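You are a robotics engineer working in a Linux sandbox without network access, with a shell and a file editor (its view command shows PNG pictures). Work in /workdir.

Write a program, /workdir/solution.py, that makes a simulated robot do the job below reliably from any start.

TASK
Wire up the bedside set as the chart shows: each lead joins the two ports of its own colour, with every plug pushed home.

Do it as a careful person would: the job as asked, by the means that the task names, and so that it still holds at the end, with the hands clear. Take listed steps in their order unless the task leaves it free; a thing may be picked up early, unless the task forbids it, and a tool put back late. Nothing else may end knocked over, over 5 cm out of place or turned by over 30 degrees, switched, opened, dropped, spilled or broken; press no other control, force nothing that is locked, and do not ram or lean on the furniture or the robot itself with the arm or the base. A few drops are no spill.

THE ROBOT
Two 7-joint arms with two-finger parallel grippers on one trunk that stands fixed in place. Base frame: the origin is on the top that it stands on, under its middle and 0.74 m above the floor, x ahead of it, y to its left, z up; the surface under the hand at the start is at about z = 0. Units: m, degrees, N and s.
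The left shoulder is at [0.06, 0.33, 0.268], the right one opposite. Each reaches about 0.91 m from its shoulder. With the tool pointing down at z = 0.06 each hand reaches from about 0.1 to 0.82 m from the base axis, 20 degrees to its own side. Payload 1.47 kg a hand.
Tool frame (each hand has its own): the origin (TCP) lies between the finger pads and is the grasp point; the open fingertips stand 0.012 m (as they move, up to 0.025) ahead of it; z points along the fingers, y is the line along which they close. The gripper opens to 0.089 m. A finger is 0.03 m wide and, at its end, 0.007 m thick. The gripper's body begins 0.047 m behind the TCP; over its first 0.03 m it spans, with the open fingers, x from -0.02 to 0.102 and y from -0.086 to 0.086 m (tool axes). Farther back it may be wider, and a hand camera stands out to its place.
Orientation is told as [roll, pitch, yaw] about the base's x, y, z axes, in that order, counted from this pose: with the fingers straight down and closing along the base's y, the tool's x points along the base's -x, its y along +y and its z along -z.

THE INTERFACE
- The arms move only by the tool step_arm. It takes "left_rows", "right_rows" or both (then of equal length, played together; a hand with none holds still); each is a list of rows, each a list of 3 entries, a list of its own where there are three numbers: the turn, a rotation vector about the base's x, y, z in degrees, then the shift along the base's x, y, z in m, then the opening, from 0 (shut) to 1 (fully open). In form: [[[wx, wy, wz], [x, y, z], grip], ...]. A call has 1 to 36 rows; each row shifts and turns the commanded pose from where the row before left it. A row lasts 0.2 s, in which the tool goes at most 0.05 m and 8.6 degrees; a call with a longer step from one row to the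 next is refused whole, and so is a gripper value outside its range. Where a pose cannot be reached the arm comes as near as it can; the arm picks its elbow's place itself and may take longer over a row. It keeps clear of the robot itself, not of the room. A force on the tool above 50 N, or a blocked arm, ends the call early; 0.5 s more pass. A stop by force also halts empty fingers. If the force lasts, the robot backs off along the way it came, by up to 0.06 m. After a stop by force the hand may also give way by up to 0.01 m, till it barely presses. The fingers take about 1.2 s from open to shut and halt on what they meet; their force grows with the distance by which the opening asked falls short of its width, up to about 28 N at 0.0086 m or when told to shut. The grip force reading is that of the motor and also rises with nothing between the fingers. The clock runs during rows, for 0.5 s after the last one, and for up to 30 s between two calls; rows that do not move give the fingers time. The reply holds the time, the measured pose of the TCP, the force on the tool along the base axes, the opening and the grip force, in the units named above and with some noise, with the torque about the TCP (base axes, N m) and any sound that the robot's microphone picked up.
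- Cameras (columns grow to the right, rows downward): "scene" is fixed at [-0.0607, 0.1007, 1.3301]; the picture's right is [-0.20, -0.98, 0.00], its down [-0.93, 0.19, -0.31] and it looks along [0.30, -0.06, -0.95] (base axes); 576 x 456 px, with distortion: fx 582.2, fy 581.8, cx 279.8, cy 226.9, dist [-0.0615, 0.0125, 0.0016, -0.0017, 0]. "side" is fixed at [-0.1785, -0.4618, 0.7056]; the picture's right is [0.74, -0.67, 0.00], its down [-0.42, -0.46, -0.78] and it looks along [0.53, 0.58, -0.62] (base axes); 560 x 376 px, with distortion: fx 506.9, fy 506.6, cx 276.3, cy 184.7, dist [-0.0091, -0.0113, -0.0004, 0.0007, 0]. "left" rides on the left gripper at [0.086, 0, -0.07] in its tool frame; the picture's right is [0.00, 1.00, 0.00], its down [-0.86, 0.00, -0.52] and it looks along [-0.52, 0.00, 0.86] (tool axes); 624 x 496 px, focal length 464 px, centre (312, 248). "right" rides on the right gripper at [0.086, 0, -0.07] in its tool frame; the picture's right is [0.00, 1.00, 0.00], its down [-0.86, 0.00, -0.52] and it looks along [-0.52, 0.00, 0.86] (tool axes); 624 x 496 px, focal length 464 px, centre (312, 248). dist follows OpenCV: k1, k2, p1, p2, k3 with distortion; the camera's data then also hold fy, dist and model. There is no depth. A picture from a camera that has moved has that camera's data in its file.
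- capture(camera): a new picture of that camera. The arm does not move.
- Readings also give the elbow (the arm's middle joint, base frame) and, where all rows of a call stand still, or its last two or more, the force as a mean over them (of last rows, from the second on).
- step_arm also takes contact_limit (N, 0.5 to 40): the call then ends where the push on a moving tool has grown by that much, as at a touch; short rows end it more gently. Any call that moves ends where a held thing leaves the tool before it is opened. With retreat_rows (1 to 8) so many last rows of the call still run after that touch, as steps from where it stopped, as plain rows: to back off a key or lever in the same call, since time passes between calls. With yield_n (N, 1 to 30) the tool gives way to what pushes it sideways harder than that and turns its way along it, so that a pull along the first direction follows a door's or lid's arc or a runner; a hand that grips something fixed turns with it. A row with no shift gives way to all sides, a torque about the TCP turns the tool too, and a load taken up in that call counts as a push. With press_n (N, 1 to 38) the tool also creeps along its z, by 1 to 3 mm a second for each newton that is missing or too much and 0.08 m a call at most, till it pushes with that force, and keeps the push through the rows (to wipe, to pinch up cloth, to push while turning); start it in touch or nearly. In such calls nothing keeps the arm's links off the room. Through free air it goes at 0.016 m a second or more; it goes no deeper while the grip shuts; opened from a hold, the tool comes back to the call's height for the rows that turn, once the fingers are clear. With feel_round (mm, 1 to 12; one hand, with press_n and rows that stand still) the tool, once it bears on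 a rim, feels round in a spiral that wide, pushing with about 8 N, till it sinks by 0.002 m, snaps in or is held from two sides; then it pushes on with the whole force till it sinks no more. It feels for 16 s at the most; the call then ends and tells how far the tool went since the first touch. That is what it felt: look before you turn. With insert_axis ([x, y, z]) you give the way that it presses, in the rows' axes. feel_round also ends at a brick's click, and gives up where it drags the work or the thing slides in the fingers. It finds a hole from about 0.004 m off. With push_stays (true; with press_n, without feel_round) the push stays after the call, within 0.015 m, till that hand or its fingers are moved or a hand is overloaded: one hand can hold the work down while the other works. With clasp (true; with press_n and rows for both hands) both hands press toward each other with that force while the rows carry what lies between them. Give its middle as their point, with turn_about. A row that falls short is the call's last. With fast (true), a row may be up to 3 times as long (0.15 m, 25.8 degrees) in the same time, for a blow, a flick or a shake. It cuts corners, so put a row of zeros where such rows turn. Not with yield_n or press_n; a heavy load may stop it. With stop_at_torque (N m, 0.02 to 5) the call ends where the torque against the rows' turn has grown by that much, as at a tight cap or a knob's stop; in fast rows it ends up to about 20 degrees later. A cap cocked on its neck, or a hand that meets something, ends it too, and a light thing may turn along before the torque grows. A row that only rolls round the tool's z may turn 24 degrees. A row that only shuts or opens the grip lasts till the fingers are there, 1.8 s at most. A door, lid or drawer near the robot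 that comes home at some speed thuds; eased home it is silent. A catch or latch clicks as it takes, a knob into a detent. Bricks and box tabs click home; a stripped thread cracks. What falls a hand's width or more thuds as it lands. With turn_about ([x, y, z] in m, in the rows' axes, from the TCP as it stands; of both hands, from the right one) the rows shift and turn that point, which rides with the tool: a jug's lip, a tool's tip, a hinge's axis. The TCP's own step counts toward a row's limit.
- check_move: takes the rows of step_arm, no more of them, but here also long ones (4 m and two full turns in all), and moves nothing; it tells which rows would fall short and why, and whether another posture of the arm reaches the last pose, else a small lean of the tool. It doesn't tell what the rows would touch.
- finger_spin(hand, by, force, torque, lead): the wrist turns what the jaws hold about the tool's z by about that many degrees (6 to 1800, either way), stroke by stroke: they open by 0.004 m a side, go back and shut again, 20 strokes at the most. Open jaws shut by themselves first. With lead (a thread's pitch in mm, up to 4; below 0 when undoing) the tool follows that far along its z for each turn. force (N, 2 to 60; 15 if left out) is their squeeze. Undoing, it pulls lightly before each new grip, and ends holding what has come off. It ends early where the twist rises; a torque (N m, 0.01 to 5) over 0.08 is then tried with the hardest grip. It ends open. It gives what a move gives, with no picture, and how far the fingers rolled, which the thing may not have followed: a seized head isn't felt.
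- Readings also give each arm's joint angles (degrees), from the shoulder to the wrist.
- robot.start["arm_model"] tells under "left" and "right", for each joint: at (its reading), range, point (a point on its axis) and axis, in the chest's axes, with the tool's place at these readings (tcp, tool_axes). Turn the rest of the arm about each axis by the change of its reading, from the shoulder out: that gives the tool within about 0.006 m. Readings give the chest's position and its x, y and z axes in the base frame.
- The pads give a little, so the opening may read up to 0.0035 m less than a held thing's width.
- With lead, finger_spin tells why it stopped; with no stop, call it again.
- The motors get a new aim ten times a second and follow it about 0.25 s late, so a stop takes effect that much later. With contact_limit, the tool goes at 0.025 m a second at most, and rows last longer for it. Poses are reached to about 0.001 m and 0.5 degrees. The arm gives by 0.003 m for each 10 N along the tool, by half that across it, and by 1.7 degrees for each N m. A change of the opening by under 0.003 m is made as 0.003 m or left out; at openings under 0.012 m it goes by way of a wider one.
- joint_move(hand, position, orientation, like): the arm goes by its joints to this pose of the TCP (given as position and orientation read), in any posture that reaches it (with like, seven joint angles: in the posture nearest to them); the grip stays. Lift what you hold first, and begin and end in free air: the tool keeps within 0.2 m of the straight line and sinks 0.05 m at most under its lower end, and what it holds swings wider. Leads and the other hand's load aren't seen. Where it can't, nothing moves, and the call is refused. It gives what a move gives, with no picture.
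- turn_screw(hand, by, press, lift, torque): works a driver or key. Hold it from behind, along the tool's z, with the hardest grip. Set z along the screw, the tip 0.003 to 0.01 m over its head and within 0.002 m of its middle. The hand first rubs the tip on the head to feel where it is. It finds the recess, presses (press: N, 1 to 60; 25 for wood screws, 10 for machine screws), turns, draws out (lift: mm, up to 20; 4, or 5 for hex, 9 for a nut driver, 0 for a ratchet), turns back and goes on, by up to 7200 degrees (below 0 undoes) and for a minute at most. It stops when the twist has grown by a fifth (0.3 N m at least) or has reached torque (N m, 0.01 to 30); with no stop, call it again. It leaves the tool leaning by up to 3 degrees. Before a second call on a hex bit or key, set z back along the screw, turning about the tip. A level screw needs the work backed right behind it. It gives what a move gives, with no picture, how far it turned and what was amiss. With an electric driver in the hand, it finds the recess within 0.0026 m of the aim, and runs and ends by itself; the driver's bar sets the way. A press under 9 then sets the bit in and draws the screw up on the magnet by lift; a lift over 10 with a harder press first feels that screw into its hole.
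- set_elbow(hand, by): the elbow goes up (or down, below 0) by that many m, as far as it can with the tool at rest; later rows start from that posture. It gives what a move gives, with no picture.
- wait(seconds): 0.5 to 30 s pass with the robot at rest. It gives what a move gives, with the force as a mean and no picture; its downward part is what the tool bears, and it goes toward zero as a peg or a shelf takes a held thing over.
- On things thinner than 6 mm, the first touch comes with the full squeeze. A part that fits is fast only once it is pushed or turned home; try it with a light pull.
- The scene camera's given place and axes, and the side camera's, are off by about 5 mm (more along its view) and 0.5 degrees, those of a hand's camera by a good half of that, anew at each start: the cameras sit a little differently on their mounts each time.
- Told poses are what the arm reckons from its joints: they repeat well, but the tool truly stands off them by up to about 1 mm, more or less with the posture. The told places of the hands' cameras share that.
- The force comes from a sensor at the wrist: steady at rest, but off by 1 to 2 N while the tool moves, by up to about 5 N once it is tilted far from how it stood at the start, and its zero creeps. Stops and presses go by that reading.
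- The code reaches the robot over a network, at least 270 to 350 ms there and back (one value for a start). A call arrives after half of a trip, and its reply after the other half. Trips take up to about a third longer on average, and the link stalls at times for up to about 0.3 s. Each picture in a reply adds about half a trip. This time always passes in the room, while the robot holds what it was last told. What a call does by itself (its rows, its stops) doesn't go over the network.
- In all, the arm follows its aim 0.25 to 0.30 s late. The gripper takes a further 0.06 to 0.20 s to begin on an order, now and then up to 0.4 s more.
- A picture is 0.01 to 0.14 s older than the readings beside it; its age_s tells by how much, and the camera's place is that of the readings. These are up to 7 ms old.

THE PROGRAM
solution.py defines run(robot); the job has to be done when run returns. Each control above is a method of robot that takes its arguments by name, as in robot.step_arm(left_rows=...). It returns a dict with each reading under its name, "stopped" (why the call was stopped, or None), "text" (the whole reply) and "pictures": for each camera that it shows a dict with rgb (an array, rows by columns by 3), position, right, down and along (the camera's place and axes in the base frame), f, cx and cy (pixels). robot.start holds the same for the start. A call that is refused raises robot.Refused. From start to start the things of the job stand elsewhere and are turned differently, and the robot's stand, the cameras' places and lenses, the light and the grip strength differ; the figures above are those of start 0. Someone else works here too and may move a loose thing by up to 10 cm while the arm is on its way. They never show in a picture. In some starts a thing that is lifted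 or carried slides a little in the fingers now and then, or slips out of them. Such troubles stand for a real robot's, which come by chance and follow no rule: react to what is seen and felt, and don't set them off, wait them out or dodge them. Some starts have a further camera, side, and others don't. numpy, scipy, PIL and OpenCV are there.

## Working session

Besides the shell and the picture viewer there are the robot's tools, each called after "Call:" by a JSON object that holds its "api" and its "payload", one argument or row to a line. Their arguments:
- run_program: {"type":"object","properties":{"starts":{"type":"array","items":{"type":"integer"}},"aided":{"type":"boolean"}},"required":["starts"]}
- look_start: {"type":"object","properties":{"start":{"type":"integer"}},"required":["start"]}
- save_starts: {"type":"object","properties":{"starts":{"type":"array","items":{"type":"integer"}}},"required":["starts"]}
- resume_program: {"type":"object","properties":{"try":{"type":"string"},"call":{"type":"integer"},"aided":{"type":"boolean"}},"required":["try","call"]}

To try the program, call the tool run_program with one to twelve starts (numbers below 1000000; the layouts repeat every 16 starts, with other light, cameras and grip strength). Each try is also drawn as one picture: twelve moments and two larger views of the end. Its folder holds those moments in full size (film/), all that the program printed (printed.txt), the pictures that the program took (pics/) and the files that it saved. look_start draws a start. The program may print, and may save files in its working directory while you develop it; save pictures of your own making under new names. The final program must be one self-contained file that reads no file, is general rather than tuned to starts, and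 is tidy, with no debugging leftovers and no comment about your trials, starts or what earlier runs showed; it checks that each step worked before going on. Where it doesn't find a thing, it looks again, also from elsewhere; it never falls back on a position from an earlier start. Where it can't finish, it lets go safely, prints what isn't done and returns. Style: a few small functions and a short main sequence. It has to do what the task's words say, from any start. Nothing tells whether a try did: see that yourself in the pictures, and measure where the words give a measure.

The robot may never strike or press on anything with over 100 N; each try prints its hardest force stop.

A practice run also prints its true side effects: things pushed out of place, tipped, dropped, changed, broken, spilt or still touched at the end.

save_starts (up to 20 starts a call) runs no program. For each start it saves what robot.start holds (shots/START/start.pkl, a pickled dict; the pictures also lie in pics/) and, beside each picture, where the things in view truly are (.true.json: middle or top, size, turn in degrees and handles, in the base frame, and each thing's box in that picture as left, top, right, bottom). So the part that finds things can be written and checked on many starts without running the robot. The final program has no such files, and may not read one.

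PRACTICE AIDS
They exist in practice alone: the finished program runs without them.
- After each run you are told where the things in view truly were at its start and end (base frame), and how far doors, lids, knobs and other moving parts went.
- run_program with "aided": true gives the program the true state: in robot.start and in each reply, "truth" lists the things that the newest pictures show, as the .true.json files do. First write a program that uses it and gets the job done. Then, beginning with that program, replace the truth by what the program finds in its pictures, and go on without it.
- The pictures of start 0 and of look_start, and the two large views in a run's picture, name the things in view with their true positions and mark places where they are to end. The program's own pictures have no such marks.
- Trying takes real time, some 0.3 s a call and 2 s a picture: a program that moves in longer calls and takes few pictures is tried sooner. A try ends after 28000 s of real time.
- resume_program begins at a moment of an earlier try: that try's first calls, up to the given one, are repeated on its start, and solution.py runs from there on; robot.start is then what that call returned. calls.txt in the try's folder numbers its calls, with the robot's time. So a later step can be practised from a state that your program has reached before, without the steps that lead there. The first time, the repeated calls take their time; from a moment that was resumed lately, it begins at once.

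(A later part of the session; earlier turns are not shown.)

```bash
    return sorted(options, key=lambda grasp: grasp.cost)


def other_port(ports, port):
    return next(other for other in ports if other.colour == port.colour and other is not port)


def covered_plugs(plug, plugs, ports):
    """How many other plugs the cord is likely to come to lie on once this plug is in."""
    port, other = plug.port, other_port(ports, plug.port)
    end, heading = next(((p.centre, p.heading) for p in plugs if p.port is other), (other.seat, other.heading))
    bow, t = 0.09 + 0.5 * apart(port.place, other.place), np.linspace(0, 1, 50)[:, None]
    curve = ((1 - t) ** 3 * port.seat + 3 * t * (1 - t) ** 2 * (port.seat - bow * port.inward)
             + 3 * t ** 2 * (1 - t) * (end - bow * direction(heading)) + t ** 3 * end)
    curve = np.vstack([curve[:25], port.place - t * 0.12 * port.inward])
    return sum(apart(curve, p.centre).min() < 0.032 for p in plugs if p.colour != plug.colour)


def next_pick(hands, views, plugs, ports):
    """The plug to deal with next and the grasp for it; those near the devices go first."""
    picks = []
    for plug in plugs:
        for grasp in grasps(hands, plug, clutter(views, ports, plug))[:1]:
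            covers = covered_plugs(plug, plugs, ports) if grasp.style == "insert" else 0
            picks.append((grasp.cost + 3 * covers + 4 * plug.port.gap(plug.centre), plug, grasp))
    return min(picks, key=lambda pick: pick[0])[1:] if picks else (None, None)


def free_spot(grasp, plug, ports, points):
    """Where the held point should go for the plug to lie clear, facing its port: (point, heading)."""
    port, other = plug.port, other_port(ports, plug.port)
    turn = port.heading - plug.heading
    heading, lever = wrapped(grasp.along + turn), turned(turn) @ (grasp.point - plug.centre)
    tether = max(apart(port.place, other.place) + 0.04, apart(plug.centre, other.seat) - 0.02)
    tree, pull = cKDTree(points[:, :2]), direction(heading_of(grasp.point - plug.centre))
    best = (np.inf, grasp.point + 0.03 * pull, grasp.heading)
    for gap, aside in product(np.arange(0.06, 0.22, 0.01), np.arange(-0.15, 0.151, 0.01)):
        spot = level(port.place + turned(port.heading) @ [-gap, aside, 0], plug.centre[2])
        shift = spot + lever - grasp.point
        if grasp.style == "drag" and shift @ pull < max(0.03, 0.75 * np.linalg.norm(shift)):
            continue
        if other.state != "empty" and apart(spot, other.seat) > tether:
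            continue
        room = tree.query((spot + np.outer([-0.03, -0.015, 0, 0.015, 0.03], port.inward))[:, :2])[0].min()
        cost = 200 * max(0.035 - room, 0) + 10 * np.hypot(gap - 0.08, aside) + 8 * np.linalg.norm(shift)
        if cost < best[0] and grasp.hand.reaches(spot + lever, heading, grasp.lean):
            best = (cost, spot + lever, heading)
    return best[1:]


# ---------------------------------------------------------------- handling a plug

def pinched(grasp):
    """Whether the fingers are as far apart as the thing that they should hold."""
    excess = grasp.hand.width - grasp.width
    return -0.003 < excess < 0.005 if grasp.style == "drag" else -0.0013 < excess < 0.0009


def aim_again(plug, planned, ports):
    """Looks at the plug from close by; gives it and its grasp anew, or no grasp if it can't be had."""
    hand = planned.hand
    above = level(planned.pose(plug.centre, planned.heading)[0] - 0.01 * direction(planned.heading), HOVER + 0.03)
    above -= plug.port.inward * max(0.03 - plug.port.gap(above), 0)
    if not hand.travel(above, planned.heading, planned.lean):
        return plug, None
    view = hand.look(ports)
    seen = fit_plug(view, plug.colour, plug.centre, [plug.heading])
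    seen.port = plug.port
    if seen.match > 0.3:
        for grasp in grasps([hand], seen, clutter([view], ports, seen))[:12]:
            if grasp.cost < planned.cost + 3 and hand.can_lower_to(*grasp.pose(grasp.point, grasp.heading)):
                return seen, grasp
    return plug, None


def take(grasp):
    """Lowers the fingers till they touch the table and shuts them; tells whether they hold the lead."""
    hand = grasp.hand
    position, axes = grasp.pose(grasp.point, grasp.heading)
    hand.opening = grasp.opening
    if not (hand.move(level(position, HOVER), axes) and hand.move(position + 0.055 * UP)):
        return False
    if hand.move(position + 0.008 * UP, pace=0.005, contact_limit=4):
        hand.move(position - 0.003 * UP, pace=0.002, contact_limit=3)
    if abs(hand.position[2] - position[2]) > 0.003:
        return False
    hand.move(level(position, min(hand.position[2] + 0.0007, position[2] + 0.001)))
    hand.grip(0)
    return pinched(grasp)


def lift(grasp, port):
    hand = grasp.hand
    height = 0.012 if grasp.style == "drag" else 0.05
    return hand.move(hand.aim + height * UP - 0.005 * port.inward, contact_limit=6) and pinched(grasp)


def lay_down(grasp, point, heading):
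    """Takes what the hand holds to a spot, or as far as the cord lets it, and sets it on the table."""
    hand = grasp.hand
    position, axes = grasp.pose(point, heading)
    hand.move(level(position, hand.aim[2]), axes, contact_limit=5)
    hand.move(level(hand.aim, position[2] + 0.001), pace=0.004, contact_limit=4)


def seated_pose(grasp, port):
    return grasp.pose(port.seat - GRIP_BACK * port.inward, port.heading)


def bring_to_port(grasp, port):
    """Carries the plug to just before its port; tells whether it is there and still held rightly."""
    hand = grasp.hand
    home, axes = seated_pose(grasp, port)
    back = hand.aim - port.inward * max(0.075 - port.gap(hand.aim), 0)
    if not (hand.move(back, contact_limit=5) and hand.move(level(home - 0.06 * port.inward, hand.aim[2]), axes, contact_limit=5)):
        return False
    slid = seen_ahead(hand.look(), port.colour, port.seat + hand.position - home, port.heading)
    if not pinched(grasp) or slid is None or abs(slid) > 0.004:
        return False
    return hand.move(home - (KINDS[port.colour].nose + 0.009) * port.inward, contact_limit=5)


def push(grasp, port):
    """Feels for the hole and pushes the plug in; notes in the port how far it got."""
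    hand, nose = grasp.hand, KINDS[port.colour].nose
    home, _ = seated_pose(grasp, port)
    if (home - hand.aim) @ port.inward > nose:
        hand.move(home - (nose - 0.004) * port.inward, pace=0.003, contact_limit=3)
    hand.step(np.zeros(3), np.zeros(3), 10, press_n=28, feel_round=min(4 + 2 * port.setbacks["push"], 8),
              insert_axis=port.inward.tolist(), turn_about=(port.place - home).tolist())
    inside = (home - hand.position) @ port.inward < nose - 0.004
    port.state = "home" if "snap" in hand.reply["text"] else "loose" if inside else "empty"
    port.setbacks["push"] += port.state != "home"


def inspect(hand, port, ports):
    """How far ahead of its seat the port's plug is seen from close above, or None if it is gone."""
    hand.other.park()
    hand.travel(level(port.place - 0.035 * port.inward, 0.16), port.heading, 18)
    return seen_ahead(hand.look(ports), port.colour, port.seat, port.heading)


def hand_for(hands, port):
    return min(hands, key=lambda hand: apart(hand.shoulder, port.place))


def confirm(hands, port, ports):
    """After a push: sees that the plug stayed in when the fingers let go."""
    seen_at = inspect(hand_for(hands, port), port, ports)
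    if seen_at is None:
        port.state = "empty"
    else:
        deep = seen_at > (-0.002 if port.state == "home" else -0.0005)
        port.state, port.seen_at = "home" if deep and (port.state == "home" or port.setbacks["push"] > 1) else "loose", seen_at


def plug_in(hands, grasp, plug, ports, points):
    """Takes the plug to its port and pushes it in; if that fails, lays it down for another go."""
    hand, port = grasp.hand, plug.port
    if bring_to_port(grasp, port):
        push(grasp, port)
        if port.state == "empty":
            hand.move(hand.aim - 0.03 * port.inward, pace=0.005)
            hand.move(hand.aim + 0.02 * UP)
    if port.state == "empty" and hand.width > CORD / 2:
        lay_down(grasp, *free_spot(grasp, plug, ports, points))


def work_on(hands, plug, planned, views, ports):
    """One pick: plugs the plug in, or moves it to where it can be taken. Tells whether that went well."""
    hand, port = planned.hand, plug.port
    hand.other.park()
    plug, grasp = aim_again(plug, planned, ports)
    held = False
    if grasp:
        points = clutter(views, ports, plug)
        held = take(grasp)
        if held and not lift(grasp, port):
            hand.move(level(hand.aim, grasp.pose(grasp.point, grasp.heading)[0][2] + 0.002), contact_limit=4)
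        elif held and grasp.style == "insert":
            plug_in(hands, grasp, plug, ports, points)
        elif held:
            lay_down(grasp, *free_spot(grasp, plug, ports, points))
        hand.withdraw(grasp.opening)
    if port.state != "empty":
        confirm(hands, port, ports)
    if port.state == "empty":
        port.setbacks[hand.name, (grasp or planned).style] += 1
    print(f"{port.colour} plug, {hand.name} hand, {grasp.style if held else 'no hold'}: its port is {port.state}")
    return held


def push_again(hands, port, ports):
    """Takes hold of a plug that sits in its port short of home, and pushes it on."""
    hand, kind = hand_for(hands, port), KINDS[port.colour]
    seen_at = inspect(hand, port, ports)
    if seen_at is None:
        port.state = "empty"
        return
    grasp = Grasp(hand, "insert", kind.height / 2 * UP, port.heading, 0, PUSH_LEAN, kind.width)
    home, axes = seated_pose(grasp, port)
    position = home + min(seen_at - 0.001, -0.001) * port.inward
    hand.opening = grasp.opening
    if hand.move(level(position, HOVER), axes) and hand.move(position, pace=0.005, contact_limit=4):
        hand.grip(0)
        push(grasp, port)
    hand.withdraw(grasp.opening)
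    confirm(hands, port, ports)
    print(f"{port.colour} plug pushed again: its port is {port.state}")


# ---------------------------------------------------------------- the job

def find_ports(hands):
    """Looks along the devices from low in front, if need be from other places too; gives all ports or none."""
    views = []
    for ahead, inward in ((0, 0), (-0.05, 0.05), (0.04, 0.03)):
        for hand in hands:
            hand.other.park()
            pictures = []
            for y in (0.32, 0.22, 0.12, 0.02):
                hand.travel(np.array([0.30 + 0.1 * y + ahead, hand.side * (y - inward), 0.18]), hand.side * 65 * y, -18)
                pictures.append(hand.picture())
            hand.calibrate(pictures)
            views += [View(picture, hand.camera_shift) for picture in pictures]
        found = [(colour, place) for colour in KINDS for place in port_places(views, colour)]
        if len(found) == 2 * len(KINDS):
            places = np.array([place for _, place in found])
            heading = -np.degrees(np.arctan(np.polyfit(places[:, 1], places[:, 0], 1)[0]))
            for hand in hands:
                hand.elbow_room = max(hand.elbow_room, (hand.side * (places[:, 1] - hand.shoulder[1])).max() + 0.2)
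            return [Port(colour, place, heading) for colour, place in found]
    return []


def look_over(hands, ports, misses):
    """Both hands look down on the table; after rounds without success, from somewhere else."""
    ahead, spread = ((0, 0.17), (-0.05, 0.12), (0.04, 0.21), (-0.08, 0.2))[misses % 4]
    middle = (min(ports, key=lambda p: p.place[1]).place + max(ports, key=lambda p: p.place[1]).place) / 2
    for hand in sorted(hands, key=lambda hand: hand.parked):
        offset = turned(ports[0].heading) @ [ahead - 0.09, hand.side * spread, 0]
        hand.travel(level(middle + offset, 0.36), ports[0].heading, 18)
    return [hand.look(ports) for hand in hands]


def note_lost_plugs(views, ports):
    """Marks for a close look each port whose plug is no longer seen in it."""
    for port in ports:
        if port.state == "home" and all(seen_ahead(view, port.colour, port.seat, port.heading) is None for view in views):
            port.state = "loose"


def all_home(hands, ports):
    """The last check: every plug is seen as deep in its port as when it snapped home."""
    for port in sorted(ports, key=lambda port: port.place[1]):
        seen_at = inspect(hand_for(hands, port), port, ports)
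        if seen_at is None or seen_at < port.seen_at - 0.0008:
            port.state = "loose"
    return all(port.state == "home" for port in ports)


def wire_up(hands, ports):
    misses = 0
    for _ in range(MAX_ROUNDS):
        loose = [port for port in ports if port.state == "loose"]
        if loose:
            push_again(hands, loose[0], ports)
        elif any(port.state == "empty" for port in ports):
            views = look_over(hands, ports, misses)
            note_lost_plugs(views, ports)
            plugs = [plug for colour in KINDS for plug in lying_plugs(views, [p for p in ports if p.colour == colour])]
            plug, grasp = next_pick(hands, views, plugs, ports)
            misses = 0 if plug and work_on(hands, plug, grasp, views, ports) else misses + 1
        elif all_home(hands, ports):
            return


def run(robot):
    hands = [Hand(robot, "left"), Hand(robot, "right")]
    hands[0].other, hands[1].other = hands[1], hands[0]
    ports = find_ports(hands)
    if ports:
        wire_up(hands, ports)
    for hand in hands:
        hand.park()
    undone = [f"{port.colour} port at y = {port.place[1]:.2f} is {port.state}" for port in ports if port.state != "home"]
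    if not ports or undone:
        print("Not done:", "; ".join(undone) or "the ports were not all found, so no lead is plugged in")
    else:
        print("All eight plugs are home.")
E
cat > dbg.py <<'E'


# ---- development wrapper
import pickle as _pk, traceback as _tb, time as _time
_T = []; _LOG = []
def _f(a): return np.array2string(np.array(a, float), precision=4, suppress_small=True, separator=',').replace(' ', '')
class _Spy:
    def __init__(s, r): s._r = r; s.start = r.start; s.Refused = r.Refused; s.n = 0
    def __getattr__(s, name):
        def call(**k):
            import sys
            fr = sys._getframe(1); who = []
            while fr and len(who) < 4:
                if fr.f_code.co_name not in ('step', 'move', 'picture', '<listcomp>', 'wrap'): who.append(fr.f_code.co_name)
                fr = fr.f_back
            h = k.get('hand') or k.get('camera') or ('left' if 'left_rows' in k else 'right'); s.n += 1
            try: l = getattr(s._r, name)(**k)
            except s.Refused as e:
                _T.append(f'{s.n} {name} {h} {who[:2]} REFUSED {e} {k.get("position")} {k.get("orientation")}'); raise
            if name == 'capture':
                pic = dict(l['pictures'][h]); pic['png'] = cv2.imencode('.png', pic.pop('rgb'))[1]
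                _LOG.append(dict(tag=f'{s.n} ' + [w for w in who if w != 'look'][0], hand=h, pic=pic, truth=l.get('truth')))
            elif name == 'check_move':
                if 'every row is in reach' not in l['text']: _T.append(f'{s.n} check {h} ' + l['text'][:200].replace('\n', ' '))
            else:
                extra = [x[:200] for x in l['text'].split('\n') if not x.startswith(('left', 'right', 'chest', 't:', 'hardest', 'stops so'))]
                _T.append(f"{s.n} t={l['t']:.0f} {h[0]} {name[:5]} {'<'.join(who[:2])} {_f(l[h+'_position'])} {_f(l[h+'_orientation'])} F{_f(l[h+'_ft_force'])} w{l[h+'_grip_width']} elb{l[h+'_elbow'][1]:.3f} j7={l[h+'_joint angles'][6]:.0f} {extra or ''}")
            return l
        return call
def _d(x):
    if isinstance(x, Plug): return f'Plug({x.colour} {_f(x.centre[:2])} h{x.heading:.0f} m{x.match:.2f} c{len(x.cord)} ->{x.port.place[1] if x.port else 0:.2f})'
    if isinstance(x, Grasp): return f'Grasp({x.hand.name} {x.style} {_f(x.point[:2])} h{x.along:.0f} sk{x.skew} le{x.lean} cost{x.cost:.1f})'
    if isinstance(x, Port): return f'Port({x.colour} {_f(x.place)} {x.heading:.1f})'
    if isinstance(x, (list, tuple)): return '[' + ' '.join(_d(y) for y in x) + ']'
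    if isinstance(x, (np.ndarray, float)): return _f(x)
    return str(x)
def _watch(name):
    f = globals()[name]
    def wrap(*a, **k):
        r = f(*a, **k)
        if name != 'lying_plugs' or r: _T.append(f'## {name} {_d(r)}')
        return r
    globals()[name] = wrap
for _n in ('find_ports', 'lying_plugs', 'next_pick', 'aim_again', 'take', 'free_spot', 'bring_to_port', 'inspect'): _watch(_n)
_sa = seen_ahead
def seen_ahead(*a):
    import sys
    r = _sa(*a)
    if sys._getframe(1).f_code.co_name == 'bring_to_port': _T.append(f'## inhand {a[1]} {_d(r)}')
    return r
_cal = Hand.calibrate
def _calibrate(s, p): _cal(s, p); _T.append(f'## shift {s.name} {_f(s.camera_shift)}')
Hand.calibrate = _calibrate
_print = print
def print(*a):
    _T.append('>> ' + ' '.join(map(str, a)))
    t = ' '.join(map(str, a))
    if 'insert: its port is home' not in t: _print(t)
_run = run
def run(robot):
    try: _run(_Spy(robot))
    except Exception: _print(_tb.format_exc()[-900:])
    finally:
        open('trace.txt', 'w').write('\n'.join(_T) + '\n'); _pk.dump(_LOG, open('log.pkl', 'wb'))
E
cat core.py dbg.py > solution.py && python3 -c "import solution" && wc -l core.py
```

```text
783 core.py
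```

Call:
{"api": "run_program", "payload": {
  "starts": [3]
}}

```text
start 3: the program ran to its end; ended at 432 s after 259 calls; force stops 0; side effects: none; picture: runs/011_start3/film.png
truly, at the start (base frame, m): blue lead middle [0.215, 0.2, 0.002]; blue plug middle [0.378, 0.307, 0.007], turned -126.0 degrees; blue plug middle [0.259, 0.009, 0.007], turned -112.0 degrees; yellow lead middle [0.253, 0.16, 0.003]; yellow plug middle [0.347, 0.177, 0.007], turned -128.0 degrees; yellow plug middle [0.286, 0.07, 0.007], turned -112.0 degrees; green lead middle [0.285, -0.168, 0.003]; green plug middle [0.371, -0.128, 0.006], turned -112.0 degrees; green plug middle [0.342, -0.243, 0.006], turned -96.0 degrees; red lead middle [0.232, -0.155, 0.002]; red plug middle [0.352, -0.053, 0.006], turned -98.0 degrees; red plug middle [0.319, -0.286, 0.006], turned -84.0 degrees; wiring chart middle [0.657, 0.056, 0.15], turned -94.0 degrees; cordless handset middle [0.503, 0.362, 0.078], turned -90.0 degrees
truly, at the end (base frame, m): blue lead middle [0.298, 0.136, 0.014]; blue plug middle [0.415, 0.295, 0.036], turned -90.0 degrees; blue plug middle [0.416, -0.01, 0.036], turned -90.0 degrees; yellow lead middle [0.34, 0.101, 0.026]; yellow plug middle [0.415, 0.16, 0.036], turned -90.0 degrees; yellow plug middle [0.416, 0.04, 0.036], turned -90.0 degrees; green lead middle [0.34, -0.167, 0.031]; green plug middle [0.416, -0.11, 0.036], turned -90.0 degrees; green plug middle [0.416, -0.225, 0.036], turned -90.0 degrees; red lead middle [0.306, -0.164, 0.015]; red plug middle [0.414, -0.06, 0.036], turned -89.0 degrees; red plug middle [0.414, -0.28, 0.036], turned -90.0 degrees
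All eight plugs are home.
```

```bash
cd /workdir && ls && wc -l core.py dbg.py solution.py && cat core.py | sed -n 1,420p
```

```text
base.py
base2.py
cal.py
core.py
dbg.py
dev.py
exp_lib.py
mont.py
pics
pr.py
runs
see.py
shots
solution.py
start0
t1.py
t2.py
t3.py
t_fit.py
t_ports.py
tr.py
v
  783 core.py
   64 dbg.py
  847 solution.py
 1694 total
"""Wires up the bedside set: both plugs of every lead go home in the ports of its colour.

The hand cameras find the ports once and the loose plugs anew before every pick. A plug that
can't be taken where it lies is first moved to a free spot. Lengths in m, angles in degrees.
"""
from collections import Counter, namedtuple
from dataclasses import dataclass, field
from itertools import product

import cv2
import numpy as np
from scipy.optimize import least_squares, minimize
from scipy.spatial import cKDTree
from scipy.spatial.transform import Rotation

# The leads and ports.
Kind = namedtuple("Kind", "label hue saturation width height nose boxy")
KINDS = {
    "red": Kind(1, 3, 0.42, 0.0125, 0.0125, 0.010, False),
    "yellow": Kind(2, 46, 0.50, 0.016, 0.014, 0.013, True),
    "green": Kind(3, 136, 0.32, 0.0125, 0.0125, 0.014, False),
    "blue": Kind(4, 221, 0.36, 0.016, 0.014, 0.013, True),
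}
PLAIN, HIDDEN = 0, 5                # pixel labels beside those of the four colours
BODY, BOOT, CORD = 0.028, 0.010, 0.004
PATCH, PATCH_HEIGHT = 0.028, 0.036  # the coloured square round a port, and roughly how high it sits
DEVICE_HEIGHT = 0.11

# The gripper.
DOWN = np.diag([-1.0, 1.0, -1.0])   # tool axes with the fingers straight down
FULL_OPENING = 0.089
TIP, HALF_FINGER = 0.0247, 0.0135   # a nearly shut fingertip: how far ahead of the TCP, half its width
OPEN_TIP = np.array([0.0129, 0.050, 0.012])  # near edge of a wide open fingertip, tool frame
GRIP_BACK = 0.007                   # the pads hold a plug this far behind the middle of its body
PUSH_LEAN = -8                      # leaning back keeps the gripper's body off the devices
HOVER = 0.13
UP = np.array([0.0, 0.0, 1.0])
MAX_ROUNDS = 45


# ---------------------------------------------------------------- geometry

def turned(heading, lean=0.0):
    (ch, cl), (sh, sl) = np.cos(np.radians([heading, lean])), np.sin(np.radians([heading, lean]))
    return np.array([[ch * cl, -sh, ch * sl], [sh * cl, ch, sh * sl], [-sl, 0, cl]])


def direction(heading):
    return turned(heading)[:, 0]


def heading_of(vector):
    return np.degrees(np.arctan2(vector[1], vector[0]))


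def wrapped(angle):
    return (angle + 180) % 360 - 180


def level(point, height):
    return np.array([point[0], point[1], height])


def apart(a, b):
    """Distance as seen from above."""
    return np.linalg.norm((a - b)[..., :2], axis=-1)


@dataclass(eq=False)
class Port:
    colour: str
    place: np.ndarray               # middle of the hole
    heading: float                  # the way in
    state: str = "empty"            # "empty", "loose" or "home"
    seen_at: float = 0.0            # how far ahead of its seat the plug was seen once it was home
    setbacks: Counter = field(default_factory=Counter)

    @property
    def inward(self):
        return direction(self.heading)

    @property
    def seat(self):
        return self.place - self.inward * BODY / 2

    def gap(self, points):
        """How far points are in front of the devices."""
        return (self.place - points) @ self.inward


@dataclass(eq=False)
class Plug:
    colour: str
    centre: np.ndarray              # middle of its body
    heading: float                  # the way its nose points
    match: float
    cord: list                      # points along the cord, from the plug on
    port: Port = None


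# ---------------------------------------------------------------- pictures

def colour_labels(rgb):
    """Labels each pixel by lead colour, with the table top as the grey reference."""
    smooth = cv2.GaussianBlur(rgb.astype(np.float32), (0, 0), 0.7)
    table = np.median(smooth[: len(rgb) // 2: 4, ::4].reshape(-1, 3), axis=0)
    hue, saturation, value = cv2.split(cv2.cvtColor(smooth / np.maximum(table, 1), cv2.COLOR_RGB2HSV))
    labels = np.where(value < 0.33, HIDDEN, PLAIN).astype(np.uint8)
    for kind in KINDS.values():
        strong = (saturation > kind.saturation) & (saturation * value > 0.14)
        labels[strong & (np.abs(wrapped(hue - kind.hue)) < 20)] = kind.label
    return labels


class View:
    """A hand camera's picture: its colour labels and its geometry in the base frame."""

    def __init__(self, picture, shift=(0, 0, 0)):
        self.axes = np.array([picture["right"], picture["down"], picture["along"]])
        self.origin = np.array(picture["position"]) + shift @ self.axes
        self.focal, self.centre = picture["f"], np.array([picture["cx"], picture["cy"]])
        self.labels = colour_labels(picture["rgb"])

    def scale(self, points):
        """Pixels per metre at the points."""
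        return self.focal / np.maximum((points - self.origin) @ self.axes[2], 0.01)

    def project(self, points):
        return self.centre + (points - self.origin) @ self.axes[:2].T * self.scale(points)[..., None]

    def ray(self, pixels):
        return (pixels - self.centre) / self.focal @ self.axes[:2] + self.axes[2]

    def at_height(self, pixels, height):
        ray = self.ray(pixels)
        return self.origin + ray * ((height - self.origin[2]) / np.minimum(ray[..., 2], -0.05))[..., None]

    def mask(self, colour):
        return (self.labels == KINDS[colour].label).astype(np.uint8)

    def paint(self, image, corners, value):
        cv2.fillConvexPoly(image, np.round(self.project(corners)).astype(np.int32), value)

    def hide_patch(self, port):
        square = np.array([[0, -1, -1], [0, -1, 1], [0, 1, 1], [0, 1, -1]]) * (PATCH / 2 + 0.004)
        self.paint(self.labels, port.place + square @ turned(port.heading).T, HIDDEN)

    def evidence(self, colour):
        """Per pixel: 1 for this colour, -1 for plain background, 0 where something may hide it."""
        image = self.mask(colour).astype(np.float32) - (self.labels == PLAIN)
        image[[0, -1]] = image[:, [0, -1]] = 0
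        return cv2.GaussianBlur(image, (0, 0), 0.8)


def pixels_of(mask):
    return np.argwhere(mask)[:, ::-1]


def fingertip_pixels(pictures):
    """The open fingertips: the ends of the two areas that stay dark in all of the pictures."""
    brightest = np.max([picture["rgb"].max(axis=2) for picture in pictures], axis=0)
    grey = cv2.GaussianBlur(brightest.astype(np.float32), (0, 0), 0.8)
    dark = grey < 0.7 * np.percentile(grey, 4) + 0.3 * np.median(grey)
    _, areas, stats, _ = cv2.connectedComponentsWithStats(dark.astype(np.uint8))
    tips = []
    for area in np.argsort(-stats[1:, cv2.CC_STAT_AREA])[:2] + 1:
        rows, columns = np.nonzero(areas == area)
        end = np.argmax(np.bincount(rows) >= 12)
        tips.append((columns[(rows >= end) & (rows < end + 4)].mean(), end))
    return np.array(sorted(tips))


def port_sightings(view, colour):
    """Squares of this colour with a hole in them, each as (rough place, ray origin, ray)."""
    contours, tree = cv2.findContours(view.mask(colour), cv2.RETR_CCOMP, cv2.CHAIN_APPROX_NONE)
    least, most = (0.1, 0.5) if KINDS[colour].boxy else (0.015, 0.18)
    for number, contour in enumerate(contours):
        outer, hole = tree[0, number, 3], cv2.moments(contour)
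        if outer >= 0 and hole["m00"] >= 6:
            pixel = np.array([hole["m10"], hole["m01"]]) / hole["m00"]
            place, ray = view.at_height(pixel, PATCH_HEIGHT), view.ray(pixel)
            patch = cv2.contourArea(contours[outer])
            if 0.35 < patch / (PATCH * view.scale(place)) ** 2 < 1.4 and least < hole["m00"] / patch < most:
                yield place, view.origin, ray / np.linalg.norm(ray)


def port_places(views, colour):
    """Where the rays of two or more sightings cross; the two best seen of such places."""
    sightings, places = [s for view in views for s in port_sightings(view, colour)], []
    groups = [[s for s in sightings if apart(s[0], seed[0]) < 0.018] for seed in sightings]
    for group in sorted((group for group in groups if len(group) > 1), key=len, reverse=True):
        across = [np.eye(3) - np.outer(ray, ray) for _, _, ray in group]
        place = np.linalg.lstsq(sum(across), sum(a @ s[1] for a, s in zip(across, group)), rcond=None)[0]
        if abs(place[2] - PATCH_HEIGHT) < 0.015 and all(apart(place, other) > PATCH for other in places):
            places.append(place)
    return places[:2]


def plug_parts(kind):
    """Corner points of a plug's body and boot, about the body's middle, with x toward the nose."""
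    angles = np.radians(np.arange(0, 360, 30))
    circle = np.column_stack([np.cos(angles), np.sin(angles)])
    section = np.clip(1.3 * circle, -1, 1) if kind.boxy else circle

    def ring(x, shape, width, height):
        return np.column_stack([np.full(len(shape), x), shape * [width / 2, height / 2]])

    body = [ring(x, section, kind.width, kind.height) for x in (-BODY / 2, BODY / 2)]
    boot = [ring(-BODY / 2, circle, 0.008, 0.008), ring(-BODY / 2 - BOOT, circle, 0.0055, 0.0055)]
    return np.array([np.vstack(body), np.vstack(boot)])


PARTS = {colour: plug_parts(kind) for colour, kind in KINDS.items()}


def outline_match(view, evidence, colour, centre, heading):
    """Mean evidence (-1 to 1) under the outline that a plug in this pose would have."""
    middle = view.project(centre)
    if np.any(middle < 0) or np.any(middle > np.array(evidence.shape[::-1]) - 1):
        return -1.0
    outlines = view.project(centre + PARTS[colour] @ turned(heading).T) - middle
    half = int(min(np.abs(outlines).max(), 200)) + 3
    cover = np.zeros((2 * half + 1, 2 * half + 1), np.uint8)
    for outline in np.round((outlines + half) * 16).astype(np.int32):
        cv2.fillConvexPoly(cover, cv2.convexHull(outline), 255, cv2.LINE_AA, 4)
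    return float((cv2.getRectSubPix(evidence, cover.shape, tuple(middle)) * cover).sum() / cover.sum())


def trace_cord(view, colour, centre, heading):
    """Follows the cord from a lying plug's boot on, also under cords that cross it."""
    points = view.at_height(pixels_of(view.mask(colour)), CORD / 2)
    tree, way = cKDTree(points), -direction(heading)
    cord = [level(centre + way * (BODY / 2 + BOOT), CORD / 2)]
    while len(cord) < 28:
        ahead = tree.query_ball_point([cord[-1] + way * leap for leap in (0.006, 0.012, 0.018)], 0.0048)
        near = next((near for near in ahead if len(near) >= 5), None)
        if near is None:
            break
        cord.append(points[near].mean(axis=0))
        way = direction(heading_of(cord[-1] - cord[-2]))
    return cord


def fit_plug(view, colour, guess, headings):
    """The plug lying on the table that best explains the picture near a guess."""
    evidence, height = view.evidence(colour), KINDS[colour].height / 2

    def misfit(pose):
        return -outline_match(view, evidence, colour, level(pose, height), pose[2])

    simplex = np.vstack([np.zeros(3), np.diag([0.003, 0.003, 10])])
    poses = sorted((level(guess, heading) for heading in headings), key=misfit)[:4]
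    fits = [minimize(misfit, pose, method="Nelder-Mead",
                     options={"initial_simplex": pose + simplex, "maxfev": 120}) for pose in poses]
    best = min(fits, key=lambda fit: fit.fun)
    centre, heading = level(best.x, height), wrapped(best.x[2])
    return Plug(colour, centre, heading, -best.fun, trace_cord(view, colour, centre, heading))


def seen_ahead(view, colour, centre, heading):
    """How far ahead of this pose a plug's rear half is seen, or None if no plug is there."""
    evidence = view.evidence(colour)
    front = np.array([[0, -1, 0], [0, 1, 0], [2, 1, 0], [2, -1, 0]]) * 0.03
    view.paint(evidence, centre + front @ turned(heading).T, 0)
    offsets = np.arange(-0.014, 0.008, 0.00025)
    matches = np.array([outline_match(view, evidence, colour, centre + offset * direction(heading), heading)
                        for offset in offsets])
    offset = offsets[matches > matches.max() - 0.004].mean()
    return offset if matches.max() > 0.12 and offset > -0.012 else None


def lying_plugs(views, ports):
    """The loose plugs of the lead for this pair of ports, each paired with an empty port."""
    colour, empty = ports[0].colour, [port for port in ports if port.state == "empty"]
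    found, plugs = [], []
    for view in views if empty else []:
        thick = cv2.GaussianBlur(view.mask(colour).astype(np.float32), (0, 0), 0.004 * view.focal / view.origin[2])
        for pixel in pixels_of((thick > 0.48) & (thick == cv2.dilate(thick, np.ones((11, 11))))):
            plug = fit_plug(view, colour, view.at_height(pixel, KINDS[colour].height / 2), range(0, 360, 30))
            seated = [view.at_height(view.project(port.seat), plug.centre[2]) for port in ports if port not in empty]
            if (plug.match > 0.25 and len(plug.cord) > 2 and ports[0].gap(plug.centre) > -0.12
                    and all(apart(plug.centre, place) > 0.012 for place in seated)):
                found.append(plug)
    for plug in sorted(found, key=lambda plug: -plug.match):
        if len(plugs) < len(empty) and all(apart(plug.centre, other.centre) > 0.02 for other in plugs):
            plugs.append(plug)
    if len(plugs) == 1:
        empty = [min(empty, key=lambda port: apart(port.place, plugs[0].centre))]
    for plug, port in zip(sorted(plugs, key=lambda p: p.centre[1]), sorted(empty, key=lambda p: p.place[1])):
        plug.port = port
    return plugs


def clutter(views, ports, plug):
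    """Points on all leads but for this plug and its own stretch of cord; plugged cords hang high."""
    own = [(plug.centre + x * direction(plug.heading), KINDS[plug.colour].width / 2 + 0.0065)
           for x in (-0.011, 0, 0.011)] + [(point, 0.0065) for point in plug.cord]
    points = []
    for view, colour in product(views, KINDS):
        mask = view.mask(colour)
        for centre, radius in own if colour == plug.colour else []:
            cv2.circle(mask, tuple(int(round(v)) for v in view.project(centre)), int(radius * view.scale(centre)) + 1, 0, -1)
        pixels = pixels_of(cv2.morphologyEx(mask, cv2.MORPH_OPEN, np.ones((2, 2))))[::2]
        height = np.full(len(pixels), CORD)
        for port in ports:
            if port.colour == colour and port.state != "empty":
                away = apart(view.at_height(pixels, port.place[2]), port.place)
                height = np.maximum(height, np.interp(away, [0.06, 0.17], [port.place[2], CORD]))
        points.append(view.at_height(pixels, height))
    return np.vstack(points)


# ---------------------------------------------------------------- the arms

class Hand:
    """One arm with its gripper and camera; keeps track of the commanded pose (aim)."""

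    def __init__(self, robot, name):
        self.robot, self.name, self.side = robot, name, 1 if name == "left" else -1
        self.shoulder = np.add(robot.start["chest position"], robot.start["arm_model"][name]["point"][0])
        self.elbow_room = 0.05      # how far the elbow may stand out beyond the shoulder
        self.opening, self.parked, self.other = FULL_OPENING, False, None
        self.camera_shift = np.zeros(3)
        self.read(robot.start)
        self.aim, self.aim_axes = self.position, self.axes
        self.first_sight = View(robot.start["pictures"][name]), self.position, self.axes

    def read(self, reply):
        self.reply = reply
        self.position = np.array(reply[f"{self.name}_position"])
        self.axes = Rotation.from_euler("xyz", reply[f"{self.name}_orientation"], degrees=True).as_matrix() @ DOWN
        self.width = reply[f"{self.name}_grip_width"]

    def expect(self, reply, position, axes):
        """Takes in the reply to a move toward this pose; tells whether the tool got there."""
        self.read(reply)
        arrived = (not reply["stopped"] and np.linalg.norm(self.position - position) < 0.004
                   and Rotation.from_matrix(self.axes @ axes.T).magnitude() < np.radians(3))
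        self.aim, self.aim_axes = (position, axes) if arrived else (self.position, self.axes)
        return arrived

    def row(self, turn, shift):
        return [list(map(float, turn)), list(map(float, shift)), float(self.opening / FULL_OPENING)]

    def turn_to(self, axes):
        return Rotation.from_matrix(axes @ self.aim_axes.T).as_rotvec(degrees=True)

    def step(self, turn, shift, count, **options):
        reply = self.robot.step_arm(**{f"{self.name}_rows": [self.row(turn / count, shift / count)] * count}, **options)
        return self.expect(reply, self.aim + shift, Rotation.from_rotvec(turn, degrees=True).as_matrix() @ self.aim_axes)

    def move(self, position, axes=None, pace=0.025, **options):
        """Goes straight to a pose, in stages so that the elbow can be kept in; tells whether it arrived."""
        turn, shift = np.zeros(3) if axes is None else self.turn_to(axes), position - self.aim
        stages = int(np.linalg.norm(shift) / 0.07) + 1
        count = int(max(np.linalg.norm(shift) / pace, np.linalg.norm(turn) / 8) / stages) + 1
        for _ in range(stages):
            if self.side * (self.reply[f"{self.name}_elbow"][1] - self.shoulder[1]) > self.elbow_room - 0.02:
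                self.expect(self.robot.set_elbow(hand=self.name, by=0.2), self.aim, self.aim_axes)
            if not self.step(turn / stages, shift / stages, count, **options):
                return False
        return True

    def grip(self, opening):
        self.opening = opening
        self.step(np.zeros(3), np.zeros(3), 1)

    def bearing(self, position):
        """How far the arm has to swing inward to face a point."""
        return -self.side * heading_of(position - self.shoulder)

    def last_joint(self, position, heading):
        return -180 + self.bearing(position) + self.side * heading

    def reaches(self, position, heading, lean):
        wrist = position + turned(heading, lean) @ UP * 0.22
        least = -168 - min(self.elbow_room / 0.006, 30)
        return 0.175 < apart(wrist, self.shoulder) < 0.70 and self.last_joint(wrist, heading) > least

    def can_lower_to(self, position, axes):
        above = level(position, self.aim[2])
        rows = [self.row(self.turn_to(axes), above - self.aim), self.row(np.zeros(3), position - above)]
        return "every row is in reach" in self.robot.check_move(**{f"{self.name}_rows": rows})["text"]

    def travel(self, position, heading, lean):
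        """Goes through free air to a pose, with the elbow upright; tells whether it arrived."""
        upright = [self.bearing(position), -20, 0, 110, 0, 80, np.clip(self.last_joint(position, heading), -172, 172)]
        self.parked = False
        try:
            reply = self.robot.joint_move(hand=self.name, position=list(map(float, position)),
                                          orientation=[0.0, float(lean), float(heading)], like=list(map(float, upright)))
        except self.robot.Refused:
            return False
        return self.expect(reply, position, turned(heading, lean) @ DOWN)

    def park(self):
        if not self.parked:
            self.parked = self.travel(np.array([0.40, self.side * 0.29, 0.58]), self.side * 30, 0)

    def withdraw(self, opening):
        """Lets go and rises clear of the table and the devices."""
        self.grip(opening)
        self.move(self.aim + 0.04 * UP + 0.003 * self.aim_axes[:, 0], pace=0.015)
        self.move(level(self.aim + 0.01 * self.aim_axes[:, 0], 0.15))
        self.grip(FULL_OPENING)

    def picture(self):
        return self.robot.capture(camera=self.name)["pictures"][self.name]

    def look(self, ports=()):
        view = View(self.picture(), self.camera_shift)
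        for port in ports:
            view.hide_patch(port)
        return view

    def calibrate(self, pictures):
        """Finds how far the camera sits off its told place from where it sees the open fingertips."""
        (view, position, axes), tips = self.first_sight, fingertip_pixels(pictures)
        points = position + OPEN_TIP * [[1, -1, 1], [1, 1, 1]] @ axes.T
        if len(tips) == 2:
```

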